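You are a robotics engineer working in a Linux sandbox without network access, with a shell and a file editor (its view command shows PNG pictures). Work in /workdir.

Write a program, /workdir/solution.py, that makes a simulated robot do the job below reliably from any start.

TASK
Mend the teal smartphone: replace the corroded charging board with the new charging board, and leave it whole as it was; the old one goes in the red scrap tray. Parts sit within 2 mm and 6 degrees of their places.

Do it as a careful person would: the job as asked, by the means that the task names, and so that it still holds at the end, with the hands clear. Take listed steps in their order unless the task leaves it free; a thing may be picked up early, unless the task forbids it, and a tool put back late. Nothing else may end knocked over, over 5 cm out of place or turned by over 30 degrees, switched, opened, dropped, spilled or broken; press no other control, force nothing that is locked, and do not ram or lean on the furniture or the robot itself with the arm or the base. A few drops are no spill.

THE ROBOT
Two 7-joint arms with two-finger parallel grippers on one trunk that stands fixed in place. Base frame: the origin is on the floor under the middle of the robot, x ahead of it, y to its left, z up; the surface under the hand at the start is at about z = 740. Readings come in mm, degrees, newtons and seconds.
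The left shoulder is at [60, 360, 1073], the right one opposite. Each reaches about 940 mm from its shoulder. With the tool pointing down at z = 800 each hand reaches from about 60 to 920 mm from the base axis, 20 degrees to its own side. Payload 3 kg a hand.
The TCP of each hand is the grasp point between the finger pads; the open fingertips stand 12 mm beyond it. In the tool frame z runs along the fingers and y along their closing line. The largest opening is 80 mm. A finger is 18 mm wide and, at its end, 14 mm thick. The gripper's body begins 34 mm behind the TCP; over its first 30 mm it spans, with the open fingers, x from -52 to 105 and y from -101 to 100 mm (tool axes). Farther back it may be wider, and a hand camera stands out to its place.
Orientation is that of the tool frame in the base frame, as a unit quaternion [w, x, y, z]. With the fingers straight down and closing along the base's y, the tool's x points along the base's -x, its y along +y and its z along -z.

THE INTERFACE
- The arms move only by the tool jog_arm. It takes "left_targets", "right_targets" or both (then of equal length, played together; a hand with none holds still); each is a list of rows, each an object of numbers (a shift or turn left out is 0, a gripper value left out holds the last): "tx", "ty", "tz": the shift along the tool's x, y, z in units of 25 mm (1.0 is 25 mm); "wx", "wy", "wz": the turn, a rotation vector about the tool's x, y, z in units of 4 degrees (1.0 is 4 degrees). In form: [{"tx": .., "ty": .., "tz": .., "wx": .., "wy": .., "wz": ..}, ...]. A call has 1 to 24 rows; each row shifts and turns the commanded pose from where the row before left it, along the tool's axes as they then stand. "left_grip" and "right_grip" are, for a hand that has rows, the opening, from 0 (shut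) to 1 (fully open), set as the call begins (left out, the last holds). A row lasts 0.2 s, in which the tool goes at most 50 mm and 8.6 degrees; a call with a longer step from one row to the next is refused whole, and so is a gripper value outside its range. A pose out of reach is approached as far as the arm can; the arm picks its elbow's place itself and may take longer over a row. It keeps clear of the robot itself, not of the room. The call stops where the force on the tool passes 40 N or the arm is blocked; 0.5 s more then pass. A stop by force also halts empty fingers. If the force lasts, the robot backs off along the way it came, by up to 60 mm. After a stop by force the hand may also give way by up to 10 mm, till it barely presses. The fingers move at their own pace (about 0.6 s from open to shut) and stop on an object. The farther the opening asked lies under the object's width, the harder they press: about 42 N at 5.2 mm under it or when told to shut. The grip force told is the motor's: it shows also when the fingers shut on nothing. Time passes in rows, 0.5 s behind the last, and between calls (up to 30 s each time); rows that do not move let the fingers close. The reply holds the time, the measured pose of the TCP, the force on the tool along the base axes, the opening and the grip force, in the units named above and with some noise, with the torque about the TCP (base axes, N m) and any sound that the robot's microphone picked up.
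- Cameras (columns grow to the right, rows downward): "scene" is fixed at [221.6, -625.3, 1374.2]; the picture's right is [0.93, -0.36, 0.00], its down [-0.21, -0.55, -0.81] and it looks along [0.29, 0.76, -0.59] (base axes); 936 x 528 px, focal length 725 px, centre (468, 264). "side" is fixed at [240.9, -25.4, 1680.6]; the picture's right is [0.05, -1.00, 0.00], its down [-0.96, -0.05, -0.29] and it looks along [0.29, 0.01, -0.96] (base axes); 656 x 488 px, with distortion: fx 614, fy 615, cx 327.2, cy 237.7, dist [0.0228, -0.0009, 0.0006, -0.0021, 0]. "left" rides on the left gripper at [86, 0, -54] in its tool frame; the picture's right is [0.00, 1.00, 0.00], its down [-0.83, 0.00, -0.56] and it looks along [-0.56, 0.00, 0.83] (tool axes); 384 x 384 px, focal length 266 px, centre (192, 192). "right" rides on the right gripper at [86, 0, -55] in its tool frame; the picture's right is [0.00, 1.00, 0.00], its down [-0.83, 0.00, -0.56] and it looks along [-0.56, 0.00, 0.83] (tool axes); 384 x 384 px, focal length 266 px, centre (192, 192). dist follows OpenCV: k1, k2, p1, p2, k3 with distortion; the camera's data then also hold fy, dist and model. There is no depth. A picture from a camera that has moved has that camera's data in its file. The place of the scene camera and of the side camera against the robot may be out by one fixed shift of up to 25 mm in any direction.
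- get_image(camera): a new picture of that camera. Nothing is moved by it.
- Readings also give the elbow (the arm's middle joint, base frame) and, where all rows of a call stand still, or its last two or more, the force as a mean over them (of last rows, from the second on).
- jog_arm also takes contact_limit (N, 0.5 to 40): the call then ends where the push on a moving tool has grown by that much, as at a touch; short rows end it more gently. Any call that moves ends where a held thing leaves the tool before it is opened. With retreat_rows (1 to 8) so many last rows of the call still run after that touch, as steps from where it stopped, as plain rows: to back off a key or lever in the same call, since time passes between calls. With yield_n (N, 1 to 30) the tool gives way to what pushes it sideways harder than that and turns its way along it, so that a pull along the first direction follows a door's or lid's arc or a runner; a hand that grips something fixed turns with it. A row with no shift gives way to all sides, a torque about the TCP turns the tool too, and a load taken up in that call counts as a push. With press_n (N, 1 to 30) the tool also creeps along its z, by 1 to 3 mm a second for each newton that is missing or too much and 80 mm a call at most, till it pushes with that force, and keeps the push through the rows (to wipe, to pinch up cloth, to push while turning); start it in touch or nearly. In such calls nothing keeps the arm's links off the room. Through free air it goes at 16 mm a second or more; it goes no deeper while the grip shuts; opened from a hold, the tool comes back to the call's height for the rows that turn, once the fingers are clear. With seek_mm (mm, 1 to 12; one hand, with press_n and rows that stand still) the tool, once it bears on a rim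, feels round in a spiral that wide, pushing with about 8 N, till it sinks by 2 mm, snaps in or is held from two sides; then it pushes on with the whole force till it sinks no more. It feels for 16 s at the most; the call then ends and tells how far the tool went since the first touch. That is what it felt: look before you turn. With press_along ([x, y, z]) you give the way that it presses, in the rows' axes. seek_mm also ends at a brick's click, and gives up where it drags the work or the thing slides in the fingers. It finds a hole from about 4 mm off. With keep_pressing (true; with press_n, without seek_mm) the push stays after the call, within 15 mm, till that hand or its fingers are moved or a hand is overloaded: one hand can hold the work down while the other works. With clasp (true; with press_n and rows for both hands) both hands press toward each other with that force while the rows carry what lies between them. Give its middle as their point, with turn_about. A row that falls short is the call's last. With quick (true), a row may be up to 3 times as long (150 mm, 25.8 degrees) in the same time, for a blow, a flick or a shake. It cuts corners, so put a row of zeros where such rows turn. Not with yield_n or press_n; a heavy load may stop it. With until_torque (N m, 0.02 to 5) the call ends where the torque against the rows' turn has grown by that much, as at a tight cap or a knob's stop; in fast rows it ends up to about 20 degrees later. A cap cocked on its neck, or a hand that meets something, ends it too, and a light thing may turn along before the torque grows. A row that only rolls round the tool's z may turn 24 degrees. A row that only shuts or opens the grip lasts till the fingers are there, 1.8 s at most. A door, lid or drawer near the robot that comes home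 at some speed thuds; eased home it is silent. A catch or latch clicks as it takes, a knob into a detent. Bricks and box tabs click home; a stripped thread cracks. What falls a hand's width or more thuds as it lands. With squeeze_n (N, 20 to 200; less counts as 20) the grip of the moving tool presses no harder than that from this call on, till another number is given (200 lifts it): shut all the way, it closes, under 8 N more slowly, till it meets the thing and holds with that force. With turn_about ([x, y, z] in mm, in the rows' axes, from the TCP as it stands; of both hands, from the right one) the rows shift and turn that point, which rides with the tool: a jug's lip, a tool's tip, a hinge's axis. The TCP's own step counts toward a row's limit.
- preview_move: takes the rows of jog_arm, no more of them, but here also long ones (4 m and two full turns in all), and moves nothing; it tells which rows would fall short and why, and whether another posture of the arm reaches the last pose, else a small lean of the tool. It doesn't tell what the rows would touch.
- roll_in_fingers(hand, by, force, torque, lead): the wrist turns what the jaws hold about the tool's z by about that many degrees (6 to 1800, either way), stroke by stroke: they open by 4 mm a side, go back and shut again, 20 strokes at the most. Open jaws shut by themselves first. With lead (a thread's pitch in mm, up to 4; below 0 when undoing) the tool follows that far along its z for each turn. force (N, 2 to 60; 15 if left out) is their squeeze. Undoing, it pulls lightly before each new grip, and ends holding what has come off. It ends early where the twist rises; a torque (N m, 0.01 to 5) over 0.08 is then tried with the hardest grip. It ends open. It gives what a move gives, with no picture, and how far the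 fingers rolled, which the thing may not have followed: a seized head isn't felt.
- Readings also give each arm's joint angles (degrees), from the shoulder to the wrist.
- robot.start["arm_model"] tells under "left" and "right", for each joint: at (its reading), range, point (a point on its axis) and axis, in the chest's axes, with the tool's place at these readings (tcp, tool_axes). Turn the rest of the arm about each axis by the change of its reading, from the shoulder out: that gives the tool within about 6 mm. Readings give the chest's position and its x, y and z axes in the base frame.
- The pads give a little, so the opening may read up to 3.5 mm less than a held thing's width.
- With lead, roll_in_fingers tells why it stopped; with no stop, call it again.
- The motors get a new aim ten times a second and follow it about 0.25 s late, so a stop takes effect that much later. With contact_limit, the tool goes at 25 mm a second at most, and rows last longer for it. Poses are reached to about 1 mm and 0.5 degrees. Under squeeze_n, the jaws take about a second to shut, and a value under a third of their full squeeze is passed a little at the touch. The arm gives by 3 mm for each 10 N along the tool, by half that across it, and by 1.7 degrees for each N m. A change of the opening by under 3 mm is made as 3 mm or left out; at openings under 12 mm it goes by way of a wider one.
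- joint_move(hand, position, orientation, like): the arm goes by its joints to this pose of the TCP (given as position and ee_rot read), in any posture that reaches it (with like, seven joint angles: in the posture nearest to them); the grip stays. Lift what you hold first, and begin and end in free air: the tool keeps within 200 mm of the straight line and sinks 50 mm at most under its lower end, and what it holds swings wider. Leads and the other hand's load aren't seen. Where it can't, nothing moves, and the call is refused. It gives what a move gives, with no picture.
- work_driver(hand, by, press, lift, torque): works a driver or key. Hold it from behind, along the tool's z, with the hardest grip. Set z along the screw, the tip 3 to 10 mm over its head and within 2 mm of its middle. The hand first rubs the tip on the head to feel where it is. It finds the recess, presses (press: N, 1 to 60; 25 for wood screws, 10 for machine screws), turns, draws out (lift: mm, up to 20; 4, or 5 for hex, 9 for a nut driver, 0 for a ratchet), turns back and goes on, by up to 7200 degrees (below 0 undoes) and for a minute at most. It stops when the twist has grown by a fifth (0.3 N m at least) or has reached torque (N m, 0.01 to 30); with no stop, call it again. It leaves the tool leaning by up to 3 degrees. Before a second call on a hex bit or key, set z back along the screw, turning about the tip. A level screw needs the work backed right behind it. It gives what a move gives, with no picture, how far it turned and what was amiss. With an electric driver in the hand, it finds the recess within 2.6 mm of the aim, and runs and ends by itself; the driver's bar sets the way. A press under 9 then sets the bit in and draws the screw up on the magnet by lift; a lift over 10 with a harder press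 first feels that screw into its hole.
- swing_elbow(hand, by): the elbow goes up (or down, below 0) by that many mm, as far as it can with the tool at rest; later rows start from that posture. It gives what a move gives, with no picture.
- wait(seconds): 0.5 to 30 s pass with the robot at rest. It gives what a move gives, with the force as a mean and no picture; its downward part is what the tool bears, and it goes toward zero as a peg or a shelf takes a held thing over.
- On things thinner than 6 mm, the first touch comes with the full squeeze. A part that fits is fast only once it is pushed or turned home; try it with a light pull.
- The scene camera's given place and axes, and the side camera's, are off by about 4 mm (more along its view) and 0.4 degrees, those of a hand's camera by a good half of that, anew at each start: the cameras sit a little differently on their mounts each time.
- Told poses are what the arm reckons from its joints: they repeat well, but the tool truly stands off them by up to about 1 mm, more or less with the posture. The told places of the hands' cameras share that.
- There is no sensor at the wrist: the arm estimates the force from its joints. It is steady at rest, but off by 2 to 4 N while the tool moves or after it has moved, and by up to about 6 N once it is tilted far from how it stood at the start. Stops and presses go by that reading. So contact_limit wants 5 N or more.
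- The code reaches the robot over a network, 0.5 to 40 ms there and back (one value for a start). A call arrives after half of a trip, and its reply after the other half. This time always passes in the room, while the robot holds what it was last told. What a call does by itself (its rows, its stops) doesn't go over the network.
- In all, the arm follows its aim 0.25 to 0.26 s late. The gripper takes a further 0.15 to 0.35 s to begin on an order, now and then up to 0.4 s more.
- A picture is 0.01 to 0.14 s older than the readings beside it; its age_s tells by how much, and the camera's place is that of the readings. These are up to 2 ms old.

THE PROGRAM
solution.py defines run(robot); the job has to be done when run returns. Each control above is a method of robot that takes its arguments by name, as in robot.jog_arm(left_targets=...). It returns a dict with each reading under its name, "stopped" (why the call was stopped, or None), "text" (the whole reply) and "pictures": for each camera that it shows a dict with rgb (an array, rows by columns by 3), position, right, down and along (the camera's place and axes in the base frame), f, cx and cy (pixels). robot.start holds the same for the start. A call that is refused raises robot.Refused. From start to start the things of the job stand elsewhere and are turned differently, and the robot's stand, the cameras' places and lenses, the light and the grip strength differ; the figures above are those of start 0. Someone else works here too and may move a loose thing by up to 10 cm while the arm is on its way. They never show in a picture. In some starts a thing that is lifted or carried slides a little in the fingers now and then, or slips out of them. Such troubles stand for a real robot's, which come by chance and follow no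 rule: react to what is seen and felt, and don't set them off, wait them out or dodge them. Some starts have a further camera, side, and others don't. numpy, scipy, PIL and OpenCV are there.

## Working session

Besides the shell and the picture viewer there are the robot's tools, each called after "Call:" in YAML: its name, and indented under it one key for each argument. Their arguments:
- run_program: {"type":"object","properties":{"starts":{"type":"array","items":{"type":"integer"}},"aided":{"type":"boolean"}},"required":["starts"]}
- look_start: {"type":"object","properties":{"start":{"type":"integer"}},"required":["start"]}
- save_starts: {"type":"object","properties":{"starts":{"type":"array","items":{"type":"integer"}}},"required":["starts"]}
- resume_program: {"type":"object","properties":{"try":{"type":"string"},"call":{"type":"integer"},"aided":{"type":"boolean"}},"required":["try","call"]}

Start 0 reads:
t: 0.0
left_position: [528.1, 164.6, 1069.4]
left_ee_rot: [0.0, -0.001, 1.0, 0.0]
left_ft_force: [0.0, 0.0, 0.0]
left_ft_torque: [0.0, 0.0, 0.0]
left_gripper_width: 80.0
left_gripper_force: 0.0
left_joint angles: [17.7, -6.7, 4.9, 126.6, 0.6, 60.0, 22.3]
left_elbow: [100.0, 340.0, 1396.0]
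right_position: [562.5, -213.7, 1059.0]
right_ee_rot: [0.0, -0.001, 1.0, 0.0]
right_ft_force: [0.0, 0.0, 0.0]
right_ft_torque: [0.0, 0.0, 0.0]
right_gripper_width: 80.0
right_gripper_force: 0.0
right_joint angles: [11.3, -3.4, 4.8, 124.4, 0.3, 59.0, 15.9]
right_elbow: [121.0, -341.1, 1392.9]
chest position: [0.1, -0.0, 1072.8]
chest axes: [[1.0, 0.0004, 0.0], [-0.0004, 1.0, 0.0], [0.0, 0.0, 1.0]]
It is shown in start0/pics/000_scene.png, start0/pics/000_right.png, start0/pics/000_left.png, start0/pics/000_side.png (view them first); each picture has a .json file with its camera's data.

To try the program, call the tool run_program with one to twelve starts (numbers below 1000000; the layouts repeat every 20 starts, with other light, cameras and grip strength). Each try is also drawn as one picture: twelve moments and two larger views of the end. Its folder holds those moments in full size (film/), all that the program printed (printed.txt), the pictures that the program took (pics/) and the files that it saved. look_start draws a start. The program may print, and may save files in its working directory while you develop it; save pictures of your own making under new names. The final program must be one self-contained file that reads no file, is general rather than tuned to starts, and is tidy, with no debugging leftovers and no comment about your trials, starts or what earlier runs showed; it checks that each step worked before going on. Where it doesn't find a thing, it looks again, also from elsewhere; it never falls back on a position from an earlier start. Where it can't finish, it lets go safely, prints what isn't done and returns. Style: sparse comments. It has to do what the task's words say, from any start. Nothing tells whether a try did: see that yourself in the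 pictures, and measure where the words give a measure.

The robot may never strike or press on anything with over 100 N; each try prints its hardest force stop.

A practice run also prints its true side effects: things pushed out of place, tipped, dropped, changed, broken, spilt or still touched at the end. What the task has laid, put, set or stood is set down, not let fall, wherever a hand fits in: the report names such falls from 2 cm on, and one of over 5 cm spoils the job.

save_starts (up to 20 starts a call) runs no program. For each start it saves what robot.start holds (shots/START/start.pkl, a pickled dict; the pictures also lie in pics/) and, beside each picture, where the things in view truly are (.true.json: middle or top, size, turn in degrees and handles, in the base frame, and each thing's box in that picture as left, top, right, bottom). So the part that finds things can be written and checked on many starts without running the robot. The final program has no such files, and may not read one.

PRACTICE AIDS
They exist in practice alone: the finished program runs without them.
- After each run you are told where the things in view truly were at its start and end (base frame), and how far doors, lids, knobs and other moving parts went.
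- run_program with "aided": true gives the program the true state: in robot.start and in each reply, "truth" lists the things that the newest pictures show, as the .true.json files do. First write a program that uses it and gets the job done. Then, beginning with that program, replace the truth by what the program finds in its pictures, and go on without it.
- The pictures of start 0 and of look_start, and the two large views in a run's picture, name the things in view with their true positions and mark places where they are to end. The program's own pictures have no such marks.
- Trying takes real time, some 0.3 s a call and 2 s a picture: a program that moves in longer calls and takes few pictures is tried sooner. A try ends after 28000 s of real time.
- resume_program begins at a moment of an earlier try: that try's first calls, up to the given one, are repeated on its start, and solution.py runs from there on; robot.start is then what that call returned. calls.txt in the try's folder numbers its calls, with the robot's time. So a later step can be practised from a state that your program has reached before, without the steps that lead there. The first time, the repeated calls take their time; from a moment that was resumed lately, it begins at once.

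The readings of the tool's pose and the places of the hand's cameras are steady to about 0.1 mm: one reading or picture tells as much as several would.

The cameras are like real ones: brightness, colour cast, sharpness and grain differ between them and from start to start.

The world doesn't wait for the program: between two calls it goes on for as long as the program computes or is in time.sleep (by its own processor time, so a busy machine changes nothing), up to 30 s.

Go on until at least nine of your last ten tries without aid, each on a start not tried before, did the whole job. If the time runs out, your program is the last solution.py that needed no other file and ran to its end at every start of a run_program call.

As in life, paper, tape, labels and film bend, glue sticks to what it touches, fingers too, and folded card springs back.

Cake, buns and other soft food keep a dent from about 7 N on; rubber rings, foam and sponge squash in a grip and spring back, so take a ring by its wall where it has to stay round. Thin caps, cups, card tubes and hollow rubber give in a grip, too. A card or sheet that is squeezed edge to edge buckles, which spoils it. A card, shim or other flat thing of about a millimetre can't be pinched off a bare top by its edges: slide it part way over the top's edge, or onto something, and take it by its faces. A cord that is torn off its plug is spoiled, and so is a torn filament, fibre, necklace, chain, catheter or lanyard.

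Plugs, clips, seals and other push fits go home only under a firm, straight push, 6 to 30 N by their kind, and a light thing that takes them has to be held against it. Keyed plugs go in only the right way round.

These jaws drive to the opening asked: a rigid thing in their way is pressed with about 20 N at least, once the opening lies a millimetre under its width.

```bash
cd /workdir; ls -laR . | head -50; for f in start0/pics/*.json; do echo $f; cat $f; echo; done; nproc; free -g; python3 -V; pip list 2>/dev/null
```

```text
.:
total 16
drwxr-xr-x  4 agent agent 4096 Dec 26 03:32 .
drwxr-xr-x 22 root  root  4096 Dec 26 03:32 ..
drwxr-xr-x  2 agent agent 4096 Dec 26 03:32 pics
drwxr-xr-x  3 agent agent 4096 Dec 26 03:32 start0

./pics:
total 8
drwxr-xr-x 2 agent agent 4096 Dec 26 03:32 .
drwxr-xr-x 4 agent agent 4096 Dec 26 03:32 ..

./start0:
total 12
drwxr-xr-x 3 agent agent 4096 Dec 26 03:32 .
drwxr-xr-x 4 agent agent 4096 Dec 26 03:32 ..
drwxr-xr-x 2 agent agent 4096 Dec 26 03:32 pics

./start0/pics:
total 1652
drwxr-xr-x 2 agent agent   4096 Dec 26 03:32 .
drwxr-xr-x 3 agent agent   4096 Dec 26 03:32 ..
-rw-r--r-- 1 agent agent    193 Jan  1  1970 000_left.json
-rw-r--r-- 1 agent agent 219300 Jan  1  1970 000_left.png
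-rw-r--r-- 1 agent agent    195 Jan  1  1970 000_right.json
-rw-r--r-- 1 agent agent 201237 Jan  1  1970 000_right.png
-rw-r--r-- 1 agent agent    196 Jan  1  1970 000_scene.json
-rw-r--r-- 1 agent agent 782657 Jan  1  1970 000_scene.png
-rw-r--r-- 1 agent agent    275 Jan  1  1970 000_side.json
-rw-r--r-- 1 agent agent 454087 Jan  1  1970 000_side.png
start0/pics/000_left.json
{"position": [442.6, 164.7, 1123.8], "right": [-0.0029, 1.0, 0.0001], "down": [0.8261, 0.0023, 0.5635], "along": [0.5635, 0.0017, -0.8261], "f": 265.5, "cx": 192.0, "cy": 192.0, "age_s": 0.022}
start0/pics/000_right.json
{"position": [477.1, -213.8, 1113.2], "right": [-0.0026, 1.0, -0.0004], "down": [0.8264, 0.0023, 0.5629], "along": [0.5629, 0.0011, -0.8264], "f": 265.5, "cx": 192.0, "cy": 192.0, "age_s": 0.046}
start0/pics/000_scene.json
{"position": [221.6, -625.3, 1374.2], "right": [0.9342, -0.3568, 0.0], "down": [-0.2101, -0.5502, -0.8082], "along": [0.2884, 0.755, -0.5889], "f": 725.3, "cx": 468.0, "cy": 264.0, "age_s": 0.046}
start0/pics/000_side.json
{"position": [240.9, -25.4, 1680.6], "right": [0.0477, -0.9989, 0.0], "down": [-0.9557, -0.0456, -0.2908], "along": [0.2905, 0.0139, -0.9568], "f": 614.0, "cx": 327.2, "cy": 237.7, "fy": 615.0, "dist": [0.0228, -0.0009, 0.0006, -0.0021, 0], "model": "radial", "age_s": 0.024}
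2
               total        used        free      shared  buff/cache   available
Mem:               3           0           3           0           0           3
Swap:              0           0           0
Python 3.13.15
```

View /workdir/start0/pics/000_scene.png

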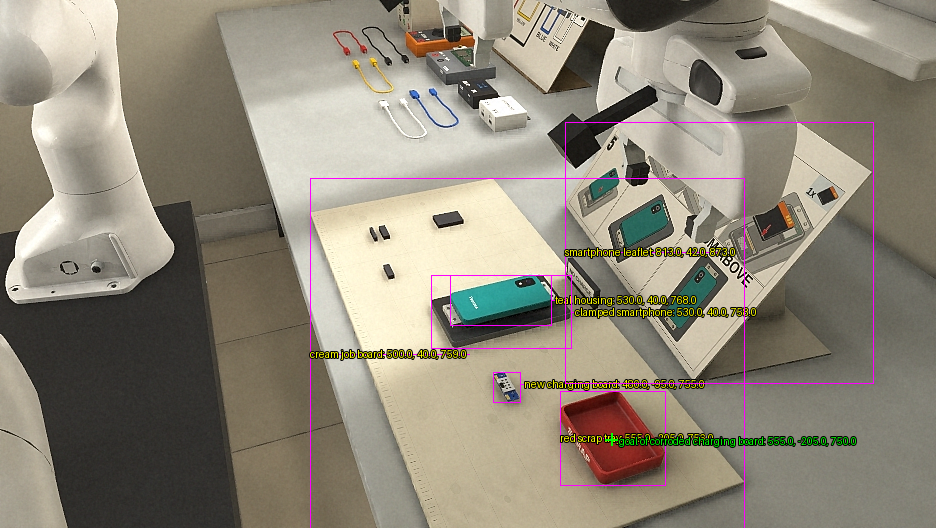

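View /workdir/start0/pics/000_right.png

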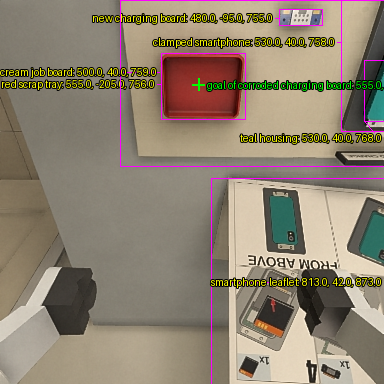

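View /workdir/start0/pics/000_left.png

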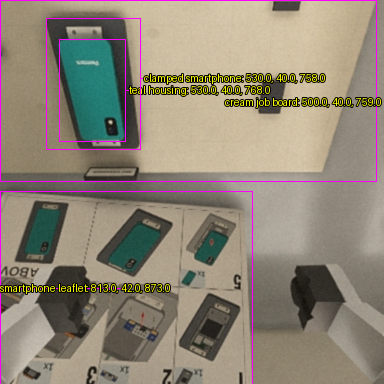

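View /workdir/start0/pics/000_side.png

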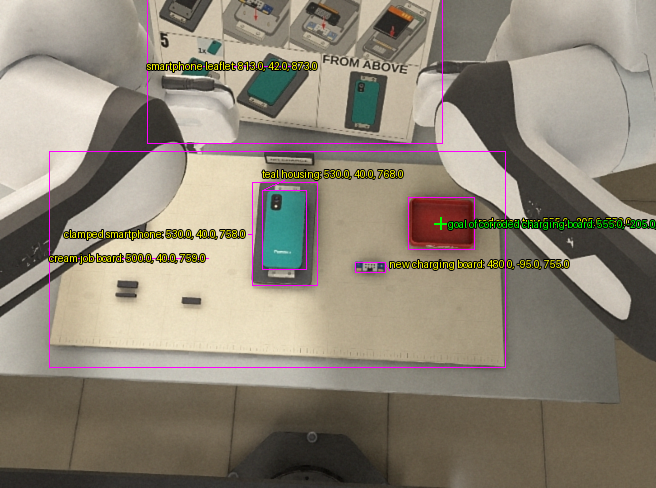

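Call:
save_starts:
  starts: [0,1,2,3,4,5,6,7,8,9,10,11,12,13,14,15,16,17,18,19]

```text
shots/0: start.pkl, pics/000_scene.true.json, pics/000_right.true.json, pics/000_left.true.json, pics/000_side.true.json
shots/1: start.pkl, pics/000_scene.true.json, pics/000_right.true.json, pics/000_left.true.json, pics/000_side.true.json
shots/2: start.pkl, pics/000_scene.true.json, pics/000_right.true.json, pics/000_left.true.json, pics/000_side.true.json
shots/3: start.pkl, pics/000_scene.true.json, pics/000_right.true.json, pics/000_left.true.json, pics/000_side.true.json
shots/4: start.pkl, pics/000_scene.true.json, pics/000_right.true.json, pics/000_left.true.json, pics/000_side.true.json
shots/5: start.pkl, pics/000_scene.true.json, pics/000_right.true.json, pics/000_left.true.json, pics/000_side.true.json
shots/6: start.pkl, pics/000_scene.true.json, pics/000_right.true.json, pics/000_left.true.json, pics/000_side.true.json
shots/7: start.pkl, pics/000_scene.true.json, pics/000_right.true.json, pics/000_left.true.json, pics/000_side.true.json
shots/8: start.pkl, pics/000_scene.true.json, pics/000_right.true.json, pics/000_left.true.json, pics/000_side.true.json
shots/9: start.pkl, pics/000_scene.true.json, pics/000_right.true.json, pics/000_left.true.json, pics/000_side.true.json
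shots/10: start.pkl, pics/000_scene.true.json, pics/000_right.true.json, pics/000_left.true.json, pics/000_side.true.json
shots/11: start.pkl, pics/000_scene.true.json, pics/000_right.true.json, pics/000_left.true.json, pics/000_side.true.json
shots/12: start.pkl, pics/000_scene.true.json, pics/000_right.true.json, pics/000_left.true.json, pics/000_side.true.json
shots/13: start.pkl, pics/000_scene.true.json, pics/000_right.true.json, pics/000_left.true.json, pics/000_side.true.json
shots/14: start.pkl, pics/000_scene.true.json, pics/000_right.true.json, pics/000_left.true.json, pics/000_side.true.json
shots/15: start.pkl, pics/000_scene.true.json, pics/000_right.true.json, pics/000_left.true.json, pics/000_side.true.json
shots/16: start.pkl, pics/000_scene.true.json, pics/000_right.true.json, pics/000_left.true.json, pics/000_side.true.json
shots/17: start.pkl, pics/000_scene.true.json, pics/000_right.true.json, pics/000_left.true.json, pics/000_side.true.json
shots/18: start.pkl, pics/000_scene.true.json, pics/000_right.true.json, pics/000_left.true.json, pics/000_side.true.json
shots/19: start.pkl, pics/000_scene.true.json, pics/000_right.true.json, pics/000_left.true.json, pics/000_side.true.json
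```

```bash
cd /workdir; ls shots/0 shots/0/pics; cat shots/0/pics/000_scene.true.json; echo; cat shots/0/pics/000_side.true.json; python3 -c "
import pickle
d=pickle.load(open('shots/0/start.pkl','rb'))
for k,v in d.items():
    if k=='pictures':
        for c,p in v.items(): print(c,{a:(b if a!='rgb' else b.shape) for a,b in p.items()})
    else: print(k,':',v)
"; python3 -c "import cv2,scipy,numpy,PIL;print(cv2.__version__,scipy.__version__,numpy.__version__,PIL.__version__)"; python3 -c "import matplotlib"
```

```text
shots/0:
pics
start.pkl

shots/0/pics:
000_left.json
000_left.png
000_left.true.json
000_right.json
000_right.png
000_right.true.json
000_scene.json
000_scene.png
000_scene.true.json
000_side.json
000_side.png
000_side.true.json
{"time_s": 0.0, "things": [{"name": "new charging board", "centre": [480.0, -95.0, 755.0], "size": [46.0, 15.0, 4.0], "yaw": -90.0, "tilt": 0, "foot_top_z": [753.0, 757.0], "box": [493, 372, 520, 402]}, {"name": "teal housing", "centre": [530.0, 40.0, 768.0], "size": [60.0, 124.0, 9.0], "yaw": -90.0, "tilt": 0, "foot_top_z": [764.0, 773.0], "box": [450, 275, 551, 325]}, {"name": "mend scrap", "top": [555.0, -205.0, 750.0], "size": [94.0, 70.0], "yaw": -90.0}, {"name": "red scrap tray", "centre": [555.0, -205.0, 756.0], "size": [100.0, 76.0, 20.0], "yaw": -90.0, "tilt": 0, "foot_top_z": [746.0, 766.0], "box": [560, 391, 665, 485]}, {"name": "clamped smartphone", "centre": [530.0, 40.0, 758.0], "size": [92.0, 166.0, 24.0], "yaw": -90.0, "tilt": 0, "foot_top_z": [746.0, 770.0], "box": [431, 275, 571, 348]}, {"name": "cream job board", "centre": [500.0, 40.0, 759.0], "size": [680.0, 320.0, 38.0], "yaw": -90.0, "tilt": 0, "foot_top_z": [740.0, 778.0], "box": [310, 178, 744, 528]}, {"name": "smartphone leaflet", "centre": [813.0, 42.0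, 873.0], "size": [420.0, 193.0, 265.0], "yaw": -96.0, "tilt": 0, "foot_top_z": [740.0, 1005.0], "box": [565, 122, 873, 383]}]}
{"time_s": 0.0, "things": [{"name": "new charging board", "centre": [480.0, -95.0, 755.0], "size": [46.0, 15.0, 4.0], "yaw": -90.0, "tilt": 0, "foot_top_z": [753.0, 757.0], "box": [355, 262, 385, 272]}, {"name": "teal housing", "centre": [530.0, 40.0, 768.0], "size": [60.0, 124.0, 9.0], "yaw": -90.0, "tilt": 0, "foot_top_z": [764.0, 773.0], "box": [262, 190, 306, 269]}, {"name": "mend scrap", "top": [555.0, -205.0, 750.0], "size": [94.0, 70.0], "yaw": -90.0}, {"name": "red scrap tray", "centre": [555.0, -205.0, 756.0], "size": [100.0, 76.0, 20.0], "yaw": -90.0, "tilt": 0, "foot_top_z": [746.0, 766.0], "box": [408, 197, 474, 249]}, {"name": "clamped smartphone", "centre": [530.0, 40.0, 758.0], "size": [92.0, 166.0, 24.0], "yaw": -90.0, "tilt": 0, "foot_top_z": [746.0, 770.0], "box": [252, 182, 317, 285]}, {"name": "cream job board", "centre": [500.0, 40.0, 759.0], "size": [680.0, 320.0, 38.0], "yaw": -90.0, "tilt": 0, "foot_top_z": [740.0, 778.0], "box": [49, 151, 505, 367]}, {"name": "smartphone leaflet", "centre": [813.0, 42.0, 873.0], "size": [420.0, 193.0, 265.0], "yaw": -96.0, "tilt": 0, "foot_top_z": [740.0, 1005.0], "box": [147, -14, 442, 143]}]}stopped : None
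text : t: 0.0
left_position: [528.1, 164.6, 1069.4]
left_ee_rot: [0.0, -0.001, 1.0, 0.0]
left_ft_force: [0.0, 0.0, 0.0]
left_ft_torque: [0.0, 0.0, 0.0]
left_gripper_width: 80.0
left_gripper_force: 0.0
left_joint angles: [17.7, -6.7, 4.9, 126.6, 0.6, 60.0, 22.3]
left_elbow: [100.0, 340.0, 1396.0]
right_position: [562.5, -213.7, 1059.0]
right_ee_rot: [0.0, -0.001, 1.0, 0.0]
right_ft_force: [0.0, 0.0, 0.0]
right_ft_torque: [0.0, 0.0, 0.0]
right_gripper_width: 80.0
right_gripper_force: 0.0
right_joint angles: [11.3, -3.4, 4.8, 124.4, 0.3, 59.0, 15.9]
right_elbow: [121.0, -341.1, 1392.9]
chest position: [0.1, -0.0, 1072.8]
chest axes: [[1.0, 0.0004, 0.0], [-0.0004, 1.0, 0.0], [0.0, 0.0, 1.0]]
t : 0.0
left_position : [528.1, 164.6, 1069.4]
left_ee_rot : [0.0, -0.001, 1.0, 0.0]
left_ft_force : [0.0, 0.0, 0.0]
left_ft_torque : [0.0, 0.0, 0.0]
left_gripper_width : 80.0
left_gripper_force : 0.0
left_joint angles : [17.7, -6.7, 4.9, 126.6, 0.6, 60.0, 22.3]
left_elbow : [100.0, 340.0, 1396.0]
right_position : [562.5, -213.7, 1059.0]
right_ee_rot : [0.0, -0.001, 1.0, 0.0]
right_ft_force : [0.0, 0.0, 0.0]
right_ft_torque : [0.0, 0.0, 0.0]
right_gripper_width : 80.0
right_gripper_force : 0.0
right_joint angles : [11.3, -3.4, 4.8, 124.4, 0.3, 59.0, 15.9]
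right_elbow : [121.0, -341.1, 1392.9]
chest position : [0.1, -0.0, 1072.8]
chest axes : [[1.0, 0.0004, 0.0], [-0.0004, 1.0, 0.0], [0.0, 0.0, 1.0]]
scene {'position': array([ 221.6, -625.3, 1374.2]), 'right': array([ 0.9342, -0.3568,  0.    ]), 'down': array([-0.2101, -0.5502, -0.8082]), 'along': array([ 0.2884,  0.755 , -0.5889]), 'f': 725.3, 'cx': 468.0, 'cy': 264.0, 'age_s': 0.046, 'rgb': (528, 936, 3)}
right {'position': array([ 477.1, -213.8, 1113.2]), 'right': array([-2.6e-03,  1.0e+00, -4.0e-04]), 'down': array([0.8264, 0.0023, 0.5629]), 'along': array([ 0.5629,  0.0011, -0.8264]), 'f': 265.5, 'cx': 192.0, 'cy': 192.0, 'age_s': 0.046, 'rgb': (384, 384, 3)}
left {'position': array([ 442.6,  164.7, 1123.8]), 'right': array([-2.9e-03,  1.0e+00,  1.0e-04]), 'down': array([0.8261, 0.0023, 0.5635]), 'along': array([ 0.5635,  0.0017, -0.8261]), 'f': 265.5, 'cx': 192.0, 'cy': 192.0, 'age_s': 0.022, 'rgb': (384, 384, 3)}
side {'position': array([ 240.9,  -25.4, 1680.6]), 'right': array([ 0.0477, -0.9989,  0.    ]), 'down': array([-0.9557, -0.0456, -0.2908]), 'along': array([ 0.2905,  0.0139, -0.9568]), 'f': 614.0, 'cx': 327.2, 'cy': 237.7, 'fy': 615.0, 'dist': array([ 0.0228, -0.0009,  0.0006, -0.0021,  0.    ]), 'model': 'radial', 'age_s': 0.024, 'rgb': (488, 656, 3)}
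arm_model : {'left': {'at': [17.69, -6.69, 4.86, 126.61, 0.61, 60.04, 22.26], 'range': [[-164.0, 164.0], [-99.0, 99.0], [-164.0, 164.0], [6.0, 174.0], [-164.0, 164.0], [-33.0, 179.0], [-209.0, 119.0]], 'point': [[60.0, 360.0, 0.0], [60.0, 360.0, 0.0], [24.9, 371.2, 313.8], [100.6, 339.7, 323.4], [446.5, 197.6, 203.2], [446.5, 197.6, 203.2], [528.0, 164.4, 96.3]], 'axis': [[0.0, 0.0, -1.0], [0.3039, 0.9527, 0.0], [0.111, -0.0354, -0.9932], [0.3829, 0.9237, 0.0099], [-0.8024, 0.3272, 0.4991], [0.378, 0.9258, 0.0007], [-0.0005, -0.0005, 1.0]], 'slides': [False, False, False, False, False, False, False], 'tcp': [528.0, 164.5, -3.7], 'tool_axes': [[-1.0, -0.0008, -0.0005], [-0.0008, 1.0, 0.0005], [0.0005, 0.0005, -1.0]]}, 'right': {'at': [11.29, -3.38, 4.84, 124.39, 0.34, 58.99, 15.92], 'range': [[-164.0, 164.0], [-99.0, 99.0], [-164.0, 164.0], [6.0, 174.0], [-164.0, 164.0], [-33.0, 179.0], [-209.0, 119.0]], 'point': [[60.0, -360.0, 0.0], [60.0, -360.0, 0.0], [41.7, -363.7, 315.4], [120.8, -340.8, 320.3], [478.0, -238.2, 193.1], [478.0, -238.2, 193.1], [562.6, -214.0, 86.1]], 'axis': [[0.0, 0.0, 1.0], [-0.1958, 0.9806, 0.0], [-0.0578, -0.0116, 0.9983], [-0.2777, 0.9606, -0.005], [0.824, 0.2356, -0.5153], [-0.2748, 0.9615, 0.0001], [-0.0002, 0.0, -1.0]], 'slides': [False, False, False, False, False, False, False], 'tcp': [562.6, -214.0, -13.9], 'tool_axes': [[-1.0, -0.0005, 0.0002], [-0.0005, 1.0, 0.0], [-0.0002, 0.0, -1.0]]}}
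4.12.0 1.16.1 2.3.5 12.3.0Traceback (most recent call last):
  File "<string>", line 1, in <module>
    import matplotlib
ModuleNotFoundError: No module named 'matplotlib'
```

```bash
cd /workdir; python3 -c "
import pickle,json,glob
for s in range(20):
    d=pickle.load(open(f'shots/{s}/start.pkl','rb'))
    print(s,d['left_position'],d['right_position'],list(d['pictures']), d['pictures']['scene']['position'],d['pictures']['left']['f'],d['pictures']['right']['f'],d['pictures']['left']['rgb'].shape, d.get('chest position'))
    seen={}
    for f in glob.glob(f'shots/{s}/pics/*.true.json'):
        t=json.load(open(f))
        t=t if isinstance(t,list) else t.get('things',t)
        for o in t:
            seen[o['name']]=o
    for n,o in sorted(seen.items()): print('    ',{k:v for k,v in o.items() if k!='box'})
" | head -150
```

```text
0 [528.1, 164.6, 1069.4] [562.5, -213.7, 1059.0] ['scene', 'right', 'left', 'side'] [ 221.6 -625.3 1374.2] 265.5 265.5 (384, 384, 3) [0.1, -0.0, 1072.8]
     {'name': 'clamped smartphone', 'centre': [530.0, 40.0, 758.0], 'size': [92.0, 166.0, 24.0], 'yaw': -90.0, 'tilt': 0, 'foot_top_z': [746.0, 770.0]}
     {'name': 'cream job board', 'centre': [500.0, 40.0, 759.0], 'size': [680.0, 320.0, 38.0], 'yaw': -90.0, 'tilt': 0, 'foot_top_z': [740.0, 778.0]}
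     {'name': 'mend scrap', 'top': [555.0, -205.0, 750.0], 'size': [94.0, 70.0], 'yaw': -90.0}
     {'name': 'new charging board', 'centre': [480.0, -95.0, 755.0], 'size': [46.0, 15.0, 4.0], 'yaw': -90.0, 'tilt': 0, 'foot_top_z': [753.0, 757.0]}
     {'name': 'red scrap tray', 'centre': [555.0, -205.0, 756.0], 'size': [100.0, 76.0, 20.0], 'yaw': -90.0, 'tilt': 0, 'foot_top_z': [746.0, 766.0]}
     {'name': 'smartphone leaflet', 'centre': [813.0, 42.0, 873.0], 'size': [420.0, 193.0, 265.0], 'yaw': -96.0, 'tilt': 0, 'foot_top_z': [740.0, 1005.0]}
     {'name': 'teal housing', 'centre': [530.0, 40.0, 768.0], 'size': [60.0, 124.0, 9.0], 'yaw': -90.0, 'tilt': 0, 'foot_top_z': [764.0, 773.0]}
1 [535.1, 240.1, 1085.4] [546.8, -142.5, 1094.0] ['scene', 'right', 'left', 'side'] [ -13.6  854.7 1548. ] 265.5 265.5 (384, 384, 3) [-0.0, 0.0, 1073.1]
     {'name': 'clamped smartphone', 'centre': [530.0, 90.0, 758.0], 'size': [92.0, 166.0, 24.0], 'yaw': -90.0, 'tilt': 0, 'foot_top_z': [746.0, 770.0]}
     {'name': 'cream job board', 'centre': [500.0, 90.0, 759.0], 'size': [680.0, 320.0, 38.0], 'yaw': -90.0, 'tilt': 0, 'foot_top_z': [740.0, 778.0]}
     {'name': 'mend scrap', 'top': [557.0, -50.0, 750.0], 'size': [94.0, 70.0], 'yaw': -5.0}
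     {'name': 'new charging board', 'centre': [480.0, -45.0, 755.0], 'size': [46.0, 15.0, 4.0], 'yaw': -90.0, 'tilt': 0, 'foot_top_z': [753.0, 757.0]}
     {'name': 'red scrap tray', 'centre': [557.0, -50.0, 756.0], 'size': [100.0, 76.0, 20.0], 'yaw': -5.0, 'tilt': 0, 'foot_top_z': [746.0, 766.0]}
     {'name': 'smartphone leaflet', 'centre': [807.0, 103.0, 873.0], 'size': [420.0, 193.0, 265.0], 'yaw': -95.0, 'tilt': 0, 'foot_top_z': [740.0, 1005.0]}
     {'name': 'teal housing', 'centre': [530.0, 90.0, 768.0], 'size': [60.0, 124.0, 9.0], 'yaw': -90.0, 'tilt': 0, 'foot_top_z': [764.0, 773.0]}
2 [492.8, 289.2, 1010.0] [605.4, -134.6, 1089.5] ['scene', 'right', 'left', 'side'] [ 279.9 -486.5 1418.5] 265.5 265.5 (384, 384, 3) [-0.0, 0.1, 1073.0]
     {'name': 'clamped smartphone', 'centre': [480.0, 140.0, 758.0], 'size': [92.0, 166.0, 24.0], 'yaw': -90.0, 'tilt': 0, 'foot_top_z': [746.0, 770.0]}
     {'name': 'cream job board', 'centre': [450.0, 140.0, 759.0], 'size': [680.0, 320.0, 38.0], 'yaw': -90.0, 'tilt': 0, 'foot_top_z': [740.0, 778.0]}
     {'name': 'mend scrap', 'top': [505.0, -105.0, 750.0], 'size': [94.0, 70.0], 'yaw': -90.0}
     {'name': 'new charging board', 'centre': [430.0, 5.0, 755.0], 'size': [46.0, 15.0, 4.0], 'yaw': -90.0, 'tilt': 0, 'foot_top_z': [753.0, 757.0]}
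     {'name': 'red scrap tray', 'centre': [505.0, -105.0, 756.0], 'size': [100.0, 76.0, 20.0], 'yaw': -90.0, 'tilt': 0, 'foot_top_z': [746.0, 766.0]}
     {'name': 'smartphone leaflet', 'centre': [735.0, 37.0, 873.0], 'size': [420.0, 193.0, 265.0], 'yaw': -88.0, 'tilt': 0, 'foot_top_z': [740.0, 1005.0]}
     {'name': 'teal housing', 'centre': [480.0, 140.0, 768.0], 'size': [60.0, 124.0, 9.0], 'yaw': -90.0, 'tilt': 0, 'foot_top_z': [764.0, 773.0]}
3 [446.3, 274.6, 996.4] [526.7, -171.7, 1020.6] ['scene', 'right', 'left', 'side'] [ 990.3  267.1 1560.8] 265.5 265.5 (384, 384, 3) [-0.1, -0.1, 1072.9]
     {'name': 'clamped smartphone', 'centre': [630.0, 90.0, 758.0], 'size': [92.0, 166.0, 24.0], 'yaw': -90.0, 'tilt': 0, 'foot_top_z': [746.0, 770.0]}
     {'name': 'cream job board', 'centre': [600.0, 90.0, 759.0], 'size': [680.0, 320.0, 38.0], 'yaw': -90.0, 'tilt': 0, 'foot_top_z': [740.0, 778.0]}
     {'name': 'mend scrap', 'top': [601.0, -140.0, 750.0], 'size': [94.0, 70.0], 'yaw': -109.0}
     {'name': 'new charging board', 'centre': [580.0, -45.0, 755.0], 'size': [46.0, 15.0, 4.0], 'yaw': -90.0, 'tilt': 0, 'foot_top_z': [753.0, 757.0]}
     {'name': 'red scrap tray', 'centre': [601.0, -140.0, 756.0], 'size': [100.0, 76.0, 20.0], 'yaw': -109.0, 'tilt': 0, 'foot_top_z': [746.0, 766.0]}
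     {'name': 'teal housing', 'centre': [630.0, 90.0, 768.0], 'size': [60.0, 124.0, 9.0], 'yaw': -90.0, 'tilt': 0, 'foot_top_z': [764.0, 773.0]}
4 [460.5, 327.4, 1086.2] [482.1, -54.5, 1016.9] ['scene', 'right', 'left', 'side'] [ 869.5  221.6 1516.1] 265.5 265.5 (384, 384, 3) [-0.0, 0.1, 1072.9]
     {'name': 'clamped smartphone', 'centre': [480.0, 190.0, 758.0], 'size': [92.0, 166.0, 24.0], 'yaw': -90.0, 'tilt': 0, 'foot_top_z': [746.0, 770.0]}
     {'name': 'cream job board', 'centre': [450.0, 190.0, 759.0], 'size': [680.0, 320.0, 38.0], 'yaw': -90.0, 'tilt': 0, 'foot_top_z': [740.0, 778.0]}
     {'name': 'mend scrap', 'top': [511.0, 4.0, 750.0], 'size': [94.0, 70.0], 'yaw': 8.0}
     {'name': 'new charging board', 'centre': [430.0, 55.0, 755.0], 'size': [46.0, 15.0, 4.0], 'yaw': -90.0, 'tilt': 0, 'foot_top_z': [753.0, 757.0]}
     {'name': 'red scrap tray', 'centre': [511.0, 4.0, 756.0], 'size': [100.0, 76.0, 20.0], 'yaw': 8.0, 'tilt': 0, 'foot_top_z': [746.0, 766.0]}
     {'name': 'smartphone leaflet', 'centre': [732.0, 75.0, 873.0], 'size': [420.0, 193.0, 265.0], 'yaw': -92.0, 'tilt': 0, 'foot_top_z': [740.0, 1005.0]}
     {'name': 'teal housing', 'centre': [480.0, 190.0, 768.0], 'size': [60.0, 124.0, 9.0], 'yaw': -90.0, 'tilt': 0, 'foot_top_z': [764.0, 773.0]}
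5 [549.7, 321.1, 988.9] [523.9, -154.2, 1023.9] ['scene', 'right', 'left', 'side'] [ 946.4  446.  1507.6] 265.5 265.5 (384, 384, 3) [0.1, -0.0, 1073.2]
     {'name': 'clamped smartphone', 'centre': [630.0, 140.0, 758.0], 'size': [92.0, 166.0, 24.0], 'yaw': -90.0, 'tilt': 0, 'foot_top_z': [746.0, 770.0]}
     {'name': 'cream job board', 'centre': [600.0, 140.0, 759.0], 'size': [680.0, 320.0, 38.0], 'yaw': -90.0, 'tilt': 0, 'foot_top_z': [740.0, 778.0]}
     {'name': 'mend scrap', 'top': [646.0, -34.0, 750.0], 'size': [94.0, 70.0], 'yaw': 98.0}
     {'name': 'new charging board', 'centre': [580.0, 5.0, 755.0], 'size': [46.0, 15.0, 4.0], 'yaw': -90.0, 'tilt': 0, 'foot_top_z': [753.0, 757.0]}
     {'name': 'red scrap tray', 'centre': [646.0, -34.0, 756.0], 'size': [100.0, 76.0, 20.0], 'yaw': 98.0, 'tilt': 0, 'foot_top_z': [746.0, 766.0]}
     {'name': 'smartphone leaflet', 'centre': [885.0, 190.0, 873.0], 'size': [420.0, 193.0, 265.0], 'yaw': -88.0, 'tilt': 0, 'foot_top_z': [740.0, 1005.0]}
     {'name': 'teal housing', 'centre': [630.0, 140.0, 768.0], 'size': [60.0, 124.0, 9.0], 'yaw': -90.0, 'tilt': 0, 'foot_top_z': [764.0, 773.0]}
6 [449.9, 292.4, 1011.2] [660.1, -173.3, 1011.6] ['scene', 'right', 'left', 'side'] [1070.5 -115.1 1507.3] 265.5 265.5 (384, 384, 3) [-0.0, -0.0, 1073.0]
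     {'name': 'clamped smartphone', 'centre': [630.0, 140.0, 758.0], 'size': [92.0, 166.0, 24.0], 'yaw': -90.0, 'tilt': 0, 'foot_top_z': [746.0, 770.0]}
     {'name': 'cream job board', 'centre': [600.0, 140.0, 759.0], 'size': [680.0, 320.0, 38.0], 'yaw': -90.0, 'tilt': 0, 'foot_top_z': [740.0, 778.0]}
     {'name': 'mend scrap', 'top': [662.0, -2.0, 750.0], 'size': [94.0, 70.0], 'yaw': 163.0}
     {'name': 'new charging board', 'centre': [580.0, 5.0, 755.0], 'size': [46.0, 15.0, 4.0], 'yaw': -90.0, 'tilt': 0, 'foot_top_z': [753.0, 757.0]}
     {'name': 'red scrap tray', 'centre': [662.0, -2.0, 756.0], 'size': [100.0, 76.0, 20.0], 'yaw': 163.0, 'tilt': 0, 'foot_top_z': [746.0, 766.0]}
     {'name': 'teal housing', 'centre': [630.0, 140.0, 768.0], 'size': [60.0, 124.0, 9.0], 'yaw': -90.0, 'tilt': 0, 'foot_top_z': [764.0, 773.0]}
7 [480.2, 292.8, 1081.3] [561.8, -172.4, 1084.2] ['scene', 'right', 'left', 'side'] [ 120.6 -832.2 1496. ] 265.5 265.5 (384, 384, 3) [-0.0, -0.1, 1073.0]
     {'name': 'clamped smartphone', 'centre': [580.0, 140.0, 758.0], 'size': [92.0, 166.0, 24.0], 'yaw': -90.0, 'tilt': 0, 'foot_top_z': [746.0, 770.0]}
     {'name': 'cream job board', 'centre': [550.0, 140.0, 759.0], 'size': [680.0, 320.0, 38.0], 'yaw': -90.0, 'tilt': 0, 'foot_top_z': [740.0, 778.0]}
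     {'name': 'mend scrap', 'top': [615.0, 8.0, 750.0], 'size': [94.0, 70.0], 'yaw': 20.0}
     {'name': 'new charging board', 'centre': [530.0, 5.0, 755.0], 'size': [46.0, 15.0, 4.0], 'yaw': -90.0, 'tilt': 0, 'foot_top_z': [753.0, 757.0]}
     {'name': 'red scrap tray', 'centre': [615.0, 8.0, 756.0], 'size': [100.0, 76.0, 20.0], 'yaw': 20.0, 'tilt': 0, 'foot_top_z': [746.0, 766.0]}
     {'name': 'smartphone leaflet', 'centre': [832.0, 219.0, 873.0], 'size': [420.0, 193.0, 265.0], 'yaw': -92.0, 'tilt': 0, 'foot_top_z': [740.0, 1005.0]}
     {'name': 'teal housing', 'centre': [580.0, 140.0, 768.0], 'size': [60.0, 124.0, 9.0], 'yaw': -90.0, 'tilt': 0, 'foot_top_z': [764.0, 773.0]}
8 [400.5, 336.6, 999.3] [678.6, -129.0, 1017.6] ['scene', 'right', 'left', 'side'] [ 405.7 -520.6 1399. ] 265.5 265.5 (384, 384, 3) [-0.1, -0.1, 1072.9]
     {'name': 'clamped smartphone', 'centre': [480.0, 190.0, 758.0], 'size': [92.0, 166.0, 24.0], 'yaw': -90.0, 'tilt': 0, 'foot_top_z': [746.0, 770.0]}
     {'name': 'cream job board', 'centre': [450.0, 190.0, 759.0], 'size': [680.0, 320.0, 38.0], 'yaw': -90.0, 'tilt': 0, 'foot_top_z': [740.0, 778.0]}
     {'name': 'mend scrap', 'top': [408.0, -39.0, 750.0], 'size': [94.0, 70.0], 'yaw': -157.0}
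     {'name': 'new charging board', 'centre': [430.0, 55.0, 755.0], 'size': [46.0, 15.0, 4.0], 'yaw': -90.0, 'tilt': 0, 'foot_top_z': [753.0, 757.0]}
     {'name': 'red scrap tray', 'centre': [408.0, -39.0, 756.0], 'size': [100.0, 76.0, 20.0], 'yaw': -157.0, 'tilt': 0, 'foot_top_z': [746.0, 766.0]}
     {'name': 'smartphone leaflet', 'centre': [760.0, 156.0, 873.0], 'size': [420.0, 193.0, 265.0], 'yaw': -82.0, 'tilt': 0, 'foot_top_z': [740.0, 1005.0]}
     {'name': 'teal housing', 'centre': [480.0, 190.0, 768.0], 'size': [60.0, 124.0, 9.0], 'yaw': -90.0, 'tilt': 0, 'foot_top_z': [764.0, 773.0]}
9 [529.3, 232.6, 1071.3] [582.4, -214.3, 985.0] ['scene', 'right', 'left', 'side'] [ 287.7  639.8 1426.4] 265.5 265.5 (384, 384, 3) [-0.1, 0.0, 1073.0]
     {'name': 'clamped smartphone', 'centre': [580.0, 90.0, 758.0], 'size': [92.0, 166.0, 24.0], 'yaw': -90.0, 'tilt': 0, 'foot_top_z': [746.0, 770.0]}
     {'name': 'cream job board', 'centre': [550.0, 90.0, 759.0], 'size': [680.0, 320.0, 38.0], 'yaw': -90.0, 'tilt': 0, 'foot_top_z': [740.0, 778.0]}
     {'name': 'mend scrap', 'top': [617.0, -82.0, 750.0], 'size': [94.0, 70.0], 'yaw': -86.0}
     {'name': 'new charging board', 'centre': [530.0, -45.0, 755.0], 'size': [46.0, 15.0, 4.0], 'yaw': -90.0, 'tilt': 0, 'foot_top_z': [753.0, 757.0]}
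     {'name': 'red scrap tray', 'centre': [617.0, -82.0, 756.0], 'size': [100.0, 76.0, 20.0], 'yaw': -86.0, 'tilt': 0, 'foot_top_z': [746.0, 766.0]}
     {'name': 'smartphone leaflet', 'centre': [833.0, 164.0, 873.0], 'size': [420.0, 193.0, 265.0], 'yaw': -92.0, 'tilt': 0, 'foot_top_z': [740.0, 1005.0]}
     {'name': 'teal housing', 'centre': [580.0, 90.0, 768.0], 'size': [60.0, 124.0, 9.0], 'yaw': -90.0, 'tilt': 0, 'foot_top_z': [764.0, 773.0]}
10 [547.2, 218.4, 1000.8] [610.6, -220.4, 1042.3] ['scene', 'right', 'left', 'side'] [1041.5  178.5 1459. ] 265.5 265.5 (384, 384, 3) [0.1, 0.0, 1072.9]
     {'name': 'clamped smartphone', 'centre': [580.0, 40.0, 758.0], 'size': [92.0, 166.0, 24.0], 'yaw': -90.0, 'tilt': 0, 'foot_top_z': [746.0, 770.0]}
     {'name': 'cream job board', 'centre': [550.0, 40.0, 759.0], 'size': [680.0, 320.0, 38.0], 'yaw': -90.0, 'tilt': 0, 'foot_top_z': [740.0, 778.0]}
     {'name': 'mend scrap', 'top': [519.0, -183.0, 750.0], 'size': [94.0, 70.0], 'yaw': -163.0}
     {'name': 'new charging board', 'centre': [530.0, -95.0, 755.0], 'size': [46.0, 15.0, 4.0], 'yaw': -90.0, 'tilt': 0, 'foot_top_z': [753.0, 757.0]}
     {'name': 'red scrap tray', 'centre': [519.0, -183.0, 756.0], 'size': [100.0, 76.0, 20.0], 'yaw': -163.0, 'tilt': 0, 'foot_top_z': [746.0, 766.0]}
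     {'name': 'smartphone leaflet', 'centre': [853.0, 27.0, 873.0], 'size': [420.0, 193.0, 265.0], 'yaw': -95.0, 'tilt': 0, 'foot_top_z': [740.0, 1005.0]}
     {'name': 'teal housing', 'centre': [580.0, 40.0, 768.0], 'size': [60.0, 124.0, 9.0], 'yaw': -90.0, 'tilt': 0, 'foot_top_z': [764.0, 773.0]}
11 [424.0, 298.1, 1027.9] [514.7, -120.4, 1044.3] ['scene', 'right', 'left', 'side'] [  51.6  894.4 1510.1] 265.5 265.5 (384, 384, 3) [0.0, 0.0, 1073.0]
     {'name': 'clamped smartphone', 'centre': [580.0, 190.0, 758.0], 'size': [92.0, 166.0, 24.0], 'yaw': -90.0, 'tilt': 0, 'foot_top_z': [746.0, 770.0]}
     {'name': 'cream job board', 'centre': [550.0, 190.0, 759.0], 'size': [680.0, 320.0, 38.0], 'yaw': -90.0, 'tilt': 0, 'foot_top_z': [740.0, 778.0]}
     {'name': 'mend scrap', 'top': [605.0, -55.0, 750.0], 'size': [94.0, 70.0], 'yaw': -90.0}
     {'name': 'new charging board', 'centre': [530.0, 55.0, 755.0], 'size': [46.0, 15.0, 4.0], 'yaw': -90.0, 'tilt': 0, 'foot_top_z': [753.0, 757.0]}
     {'name': 'red scrap tray', 'centre': [605.0, -55.0, 756.0], 'size': [100.0, 76.0, 20.0], 'yaw': -90.0, 'tilt': 0, 'foot_top_z': [746.0, 766.0]}
     {'name': 'smartphone leaflet', 'centre': [838.0, 106.0, 873.0], 'size': [420.0, 193.0, 265.0], 'yaw': -92.0, 'tilt': 0, 'foot_top_z': [740.0, 1005.0]}
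     {'name': 'teal housing', 'centre': [580.0, 190.0, 768.0], 'size': [60.0, 124.0, 9.0], 'yaw': -90.0, 'tilt': 0, 'foot_top_z': [764.0, 773.0]}
12 [446.7, 301.9, 1038.0] [406.8, -55.3, 1048.8] ['scene', 'right', 'left', 'side'] [ 269.  -470.3 1315.6] 265.5 265.5 (384, 384, 3) [0.0, -0.2, 1072.9]
     {'name': 'clamped smartphone', 'centre': [580.0, 140.0, 758.0], 'size': [92.0, 166.0, 24.0], 'yaw': -90.0, 'tilt': 0, 'foot_top_z': [746.0, 770.0]}
     {'name': 'cream job board', 'centre': [550.0, 140.0, 759.0], 'size': [680.0, 320.0, 38.0], 'yaw': -90.0, 'tilt': 0, 'foot_top_z': [740.0, 778.0]}
     {'name': 'mend scrap', 'top': [614.0, 10.0, 750.0], 'size': [94.0, 70.0], 'yaw': -32.0}
     {'name': 'new charging board', 'centre': [530.0, 5.0, 755.0], 'size': [46.0, 15.0, 4.0], 'yaw': -90.0, 'tilt': 0, 'foot_top_z': [753.0, 757.0]}
     {'name': 'red scrap tray', 'centre': [614.0, 10.0, 756.0], 'size': [100.0, 76.0, 20.0], 'yaw': -32.0, 'tilt': 0, 'foot_top_z': [746.0, 766.0]}
     {'name': 'teal housing', 'centre': [580.0, 140.0, 768.0], 'size': [60.0, 124.0, 9.0], 'yaw': -90.0, 'tilt': 0, 'foot_top_z': [764.0, 773.0]}
13 [524.3, 293.4, 1032.5] [568.2, -162.0, 1079.7] ['scene', 'right', 'left', 'side'] [ 523.9  617.  1581.4] 265.5 265.5 (384, 384, 3) [0.1, -0.2, 1072.9]
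     {'name': 'clamped smartphone', 'centre': [680.0, 190.0, 758.0], 'size': [92.0, 166.0, 24.0], 'yaw': -90.0, 'tilt': 0, 'foot_top_z': [746.0, 770.0]}
     {'name': 'cream job board', 'centre': [650.0, 190.0, 759.0], 'size': [680.0, 320.0, 38.0], 'yaw': -90.0, 'tilt': 0, 'foot_top_z': [740.0, 778.0]}
     {'name': 'mend scrap', 'top': [705.0, -55.0, 750.0], 'size': [94.0, 70.0], 'yaw': -90.0}
     {'name': 'new charging board', 'centre': [630.0, 55.0, 755.0], 'size': [46.0, 15.0, 4.0], 'yaw': -90.0, 'tilt': 0, 'foot_top_z': [753.0, 757.0]}
     {'name': 'red scrap tray', 'centre': [705.0, -55.0, 756.0], 'size': [100.0, 76.0, 20.0], 'yaw': -90.0, 'tilt': 0, 'foot_top_z': [746.0, 766.0]}
     {'name': 'teal housing', 'centre': [680.0, 190.0, 768.0], 'size': [60.0, 124.0, 9.0], 'yaw': -90.0, 'tilt': 0, 'foot_top_z': [764.0, 773.0]}
14 [510.3, 184.9, 1073.4] [622.2, -239.3, 1066.1] ['scene', 'right', 'left', 'side'] [ 596.4  606.7 1318.5] 265.5 265.5 (384, 384, 3) [-0.0, 0.2, 1073.0]
     {'name': 'clamped smartphone', 'centre': [680.0, 40.0, 758.0], 'size': [92.0, 166.0, 24.0], 'yaw': -90.0, 'tilt': 0, 'foot_top_z': [746.0, 770.0]}
     {'name': 'cream job board', 'centre': [650.0, 40.0, 759.0], 'size': [680.0, 320.0, 38.0], 'yaw': -90.0, 'tilt': 0, 'foot_top_z': [740.0, 778.0]}
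     {'name': 'mend scrap', 'top': [714.0, -120.0, 750.0], 'size': [94.0, 70.0], 'yaw': -76.0}
     {'name': 'new charging board', 'centre': [630.0, -95.0, 755.0], 'size': [46.0, 15.0, 4.0], 'yaw': -90.0, 'tilt': 0, 'foot_top_z': [753.0, 757.0]}
     {'name': 'red scrap tray', 'centre': [714.0, -120.0, 756.0], 'size': [100.0, 76.0, 20.0], 'yaw': -76.0, 'tilt': 0, 'foot_top_z': [746.0, 766.0]}
     {'name': 'teal housing', 'centre': [680.0, 40.0, 768.0], 'size': [60.0, 124.0, 9.0], 'yaw': -90.0, 'tilt': 0, 'foot_top_z': [764.0, 773.0]}
15 [541.8, 396.1, 1080.3] [664.2, -111.5, 1003.1] ['scene', 'right', 'left', 'side'] [ -94.7  715.2 1642.8] 265.5 265.5 (384, 384, 3) [-0.1, 0.0, 1073.0]
     {'name': 'clamped smartphone', 'centre': [630.0, 190.0, 758.0], 'size': [92.0, 166.0, 24.0], 'yaw': -90.0, 'tilt': 0, 'foot_top_z': [746.0, 770.0]}
     {'name': 'cream job board', 'centre': [600.0, 190.0, 759.0], 'size': [680.0, 320.0, 38.0], 'yaw': -90.0, 'tilt': 0, 'foot_top_z': [740.0, 778.0]}
     {'name': 'mend scrap', 'top': [655.0, -55.0, 750.0], 'size': [94.0, 70.0], 'yaw': -90.0}
     {'name': 'new charging board', 'centre': [580.0, 55.0, 755.0], 'size': [46.0, 15.0, 4.0], 'yaw': -90.0, 'tilt': 0, 'foot_top_z': [753.0, 757.0]}
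     {'name': 'red scrap tray', 'centre': [655.0, -55.0, 756.0], 'size': [100.0, 76.0, 20.0], 'yaw': -90.0, 'tilt': 0, 'foot_top_z': [746.0, 766.0]}
     {'name': 'teal housing', 'centre': [630.0, 190.0, 768.0], 'size': [60.0, 124.0, 9.0], 'yaw': -90.0, 'tilt': 0, 'foot_top_z': [764.0, 773.0]}
16 [548.6, 295.5, 987.8] [648.7, -165.8, 1049.3] ['scene', 'right', 'left', 'side'] [ 272.4 -552.2 1341.3] 265.5 265.5 (384, 384, 3) [-0.2, 0.0, 1072.9]
     {'name': 'clamped smartphone', 'centre': [580.0, 140.0, 758.0], 'size': [92.0, 166.0, 24.0], 'yaw': -90.0, 'tilt': 0, 'foot_top_z': [746.0, 770.0]}
     {'name': 'cream job board', 'centre': [550.0, 140.0, 759.0], 'size': [680.0, 320.0, 38.0], 'yaw': -90.0, 'tilt': 0, 'foot_top_z': [740.0, 778.0]}
     {'name': 'mend scrap', 'top': [605.0, -105.0, 750.0], 'size': [94.0, 70.0], 'yaw': -90.0}
     {'name': 'new charging board', 'centre': [530.0, 5.0, 755.0], 'size': [46.0, 15.0, 4.0], 'yaw': -90.0, 'tilt': 0, 'foot_top_z': [753.0, 757.0]}
     {'name': 'red scrap tray', 'centre': [605.0, -105.0, 756.0], 'size': [100.0, 76.0, 20.0], 'yaw': -90.0, 'tilt': 0, 'foot_top_z': [746.0, 766.0]}
     {'name': 'smartphone leaflet', 'centre': [845.0, 187.0, 873.0], 'size': [420.0, 193.0, 265.0], 'yaw': -91.0, 'tilt': 0, 'foot_top_z': [740.0, 1005.0]}
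     {'name': 'teal housing', 'centre': [580.0, 140.0, 768.0], 'size': [60.0, 124.0, 9.0], 'yaw': -90.0, 'tilt': 0, 'foot_top_z': [764.0, 773.0]}
17 [588.9, 370.7, 1041.1] [409.6, -33.2, 1095.2] ['scene', 'right', 'left', 'side'] [ -62.3 -896.2 1858.7] 265.5 265.5 (384, 384, 3) [0.1, -0.0, 1072.8]
     {'name': 'clamped smartphone', 'centre': [580.0, 190.0, 758.0], 'size': [92.0, 166.0, 24.0], 'yaw': -90.0, 'tilt': 0, 'foot_top_z': [746.0, 770.0]}
     {'name': 'cream job board', 'centre': [550.0, 190.0, 759.0], 'size': [680.0, 320.0, 38.0], 'yaw': -90.0, 'tilt': 0, 'foot_top_z': [740.0, 778.0]}
     {'name': 'mend scrap', 'top': [605.0, -55.0, 750.0], 'size': [94.0, 70.0], 'yaw': -90.0}
     {'name': 'new charging board', 'centre': [530.0, 55.0, 755.0], 'size': [46.0, 15.0, 4.0], 'yaw': -90.0, 'tilt': 0, 'foot_top_z': [753.0, 757.0]}
     {'name': 'red scrap tray', 'centre': [605.0, -55.0, 756.0], 'size': [100.0, 76.0, 20.0], 'yaw': -90.0, 'tilt': 0, 'foot_top_z': [746.0, 766.0]}
     {'name': 'smartphone leaflet', 'centre': [861.0, 182.0, 873.0], 'size': [420.0, 193.0, 265.0], 'yaw': -88.0, 'tilt': 0, 'foot_top_z': [740.0, 1005.0]}
     {'name': 'teal housing', 'centre': [580.0, 190.0, 768.0], 'size': [60.0, 124.0, 9.0], 'yaw': -90.0, 'tilt': 0, 'foot_top_z': [764.0, 773.0]}
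18 [551.5, 211.5, 1055.7] [556.2, -229.2, 994.6] ['scene', 'right', 'left', 'side'] [1105.3  -36.2 1460.9] 265.5 265.5 (384, 384, 3) [-0.1, 0.2, 1073.0]
     {'name': 'clamped smartphone', 'centre': [630.0, 40.0, 758.0], 'size': [92.0, 166.0, 24.0], 'yaw': -90.0, 'tilt': 0, 'foot_top_z': [746.0, 770.0]}
     {'name': 'cream job board', 'centre': [600.0, 40.0, 759.0], 'size': [680.0, 320.0, 38.0], 'yaw': -90.0, 'tilt': 0, 'foot_top_z': [740.0, 778.0]}
     {'name': 'mend scrap', 'top': [667.0, -109.0, 750.0], 'size': [94.0, 70.0], 'yaw': -147.0}
     {'name': 'new charging board', 'centre': [580.0, -95.0, 755.0], 'size': [46.0, 15.0, 4.0], 'yaw': -90.0, 'tilt': 0, 'foot_top_z': [753.0, 757.0]}
     {'name': 'red scrap tray', 'centre': [667.0, -109.0, 756.0], 'size': [100.0, 76.0, 20.0], 'yaw': -147.0, 'tilt': 0, 'foot_top_z': [746.0, 766.0]}
     {'name': 'smartphone leaflet', 'centre': [902.0, 1.0, 873.0], 'size': [420.0, 193.0, 265.0], 'yaw': -96.0, 'tilt': 0, 'foot_top_z': [740.0, 1005.0]}
     {'name': 'teal housing', 'centre': [630.0, 40.0, 768.0], 'size': [60.0, 124.0, 9.0], 'yaw': -90.0, 'tilt': 0, 'foot_top_z': [764.0, 773.0]}
19 [538.6, 317.5, 985.6] [502.4, -213.2, 1004.6] ['scene', 'right', 'left', 'side'] [ 907.8 -267.4 1434.9] 265.5 265.5 (384, 384, 3) [0.1, -0.0, 1073.0]
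     {'name': 'clamped smartphone', 'centre': [530.0, 90.0, 758.0], 'size': [92.0, 166.0, 24.0], 'yaw': -90.0, 'tilt': 0, 'foot_top_z': [746.0, 770.0]}
     {'name': 'cream job board', 'centre': [500.0, 90.0, 759.0], 'size': [680.0, 320.0, 38.0], 'yaw': -90.0, 'tilt': 0, 'foot_top_z': [740.0, 778.0]}
     {'name': 'mend scrap', 'top': [563.0, -84.0, 750.0], 'size': [94.0, 70.0], 'yaw': 111.0}
```

```bash
cd /workdir; python3 -c "
import cv2,numpy as np,pickle
ims=[]
for s in range(20):
    d=pickle.load(open(f'shots/{s}/start.pkl','rb'))
    im=d['pictures']['scene']['rgb'][:,:,::-1].copy()
    im=cv2.resize(im,(468,264),interpolation=cv2.INTER_AREA)
    cv2.putText(im,str(s),(5,20),0,0.7,(0,255,255),2)
    ims.append(im)
cv2.imwrite('pics/scenes.png',np.vstack([np.hstack(ims[i*4:i*4+4]) for i in range(5)]))
d=pickle.load(open(f'shots/0/start.pkl','rb'))
im=d['pictures']['scene']['rgb'][:,:,::-1]
cv2.imwrite('pics/z.png',cv2.resize(im[150:500,340:700],None,fx=3,fy=3,interpolation=cv2.INTER_CUBIC))
"
```

```text
(no output)
```

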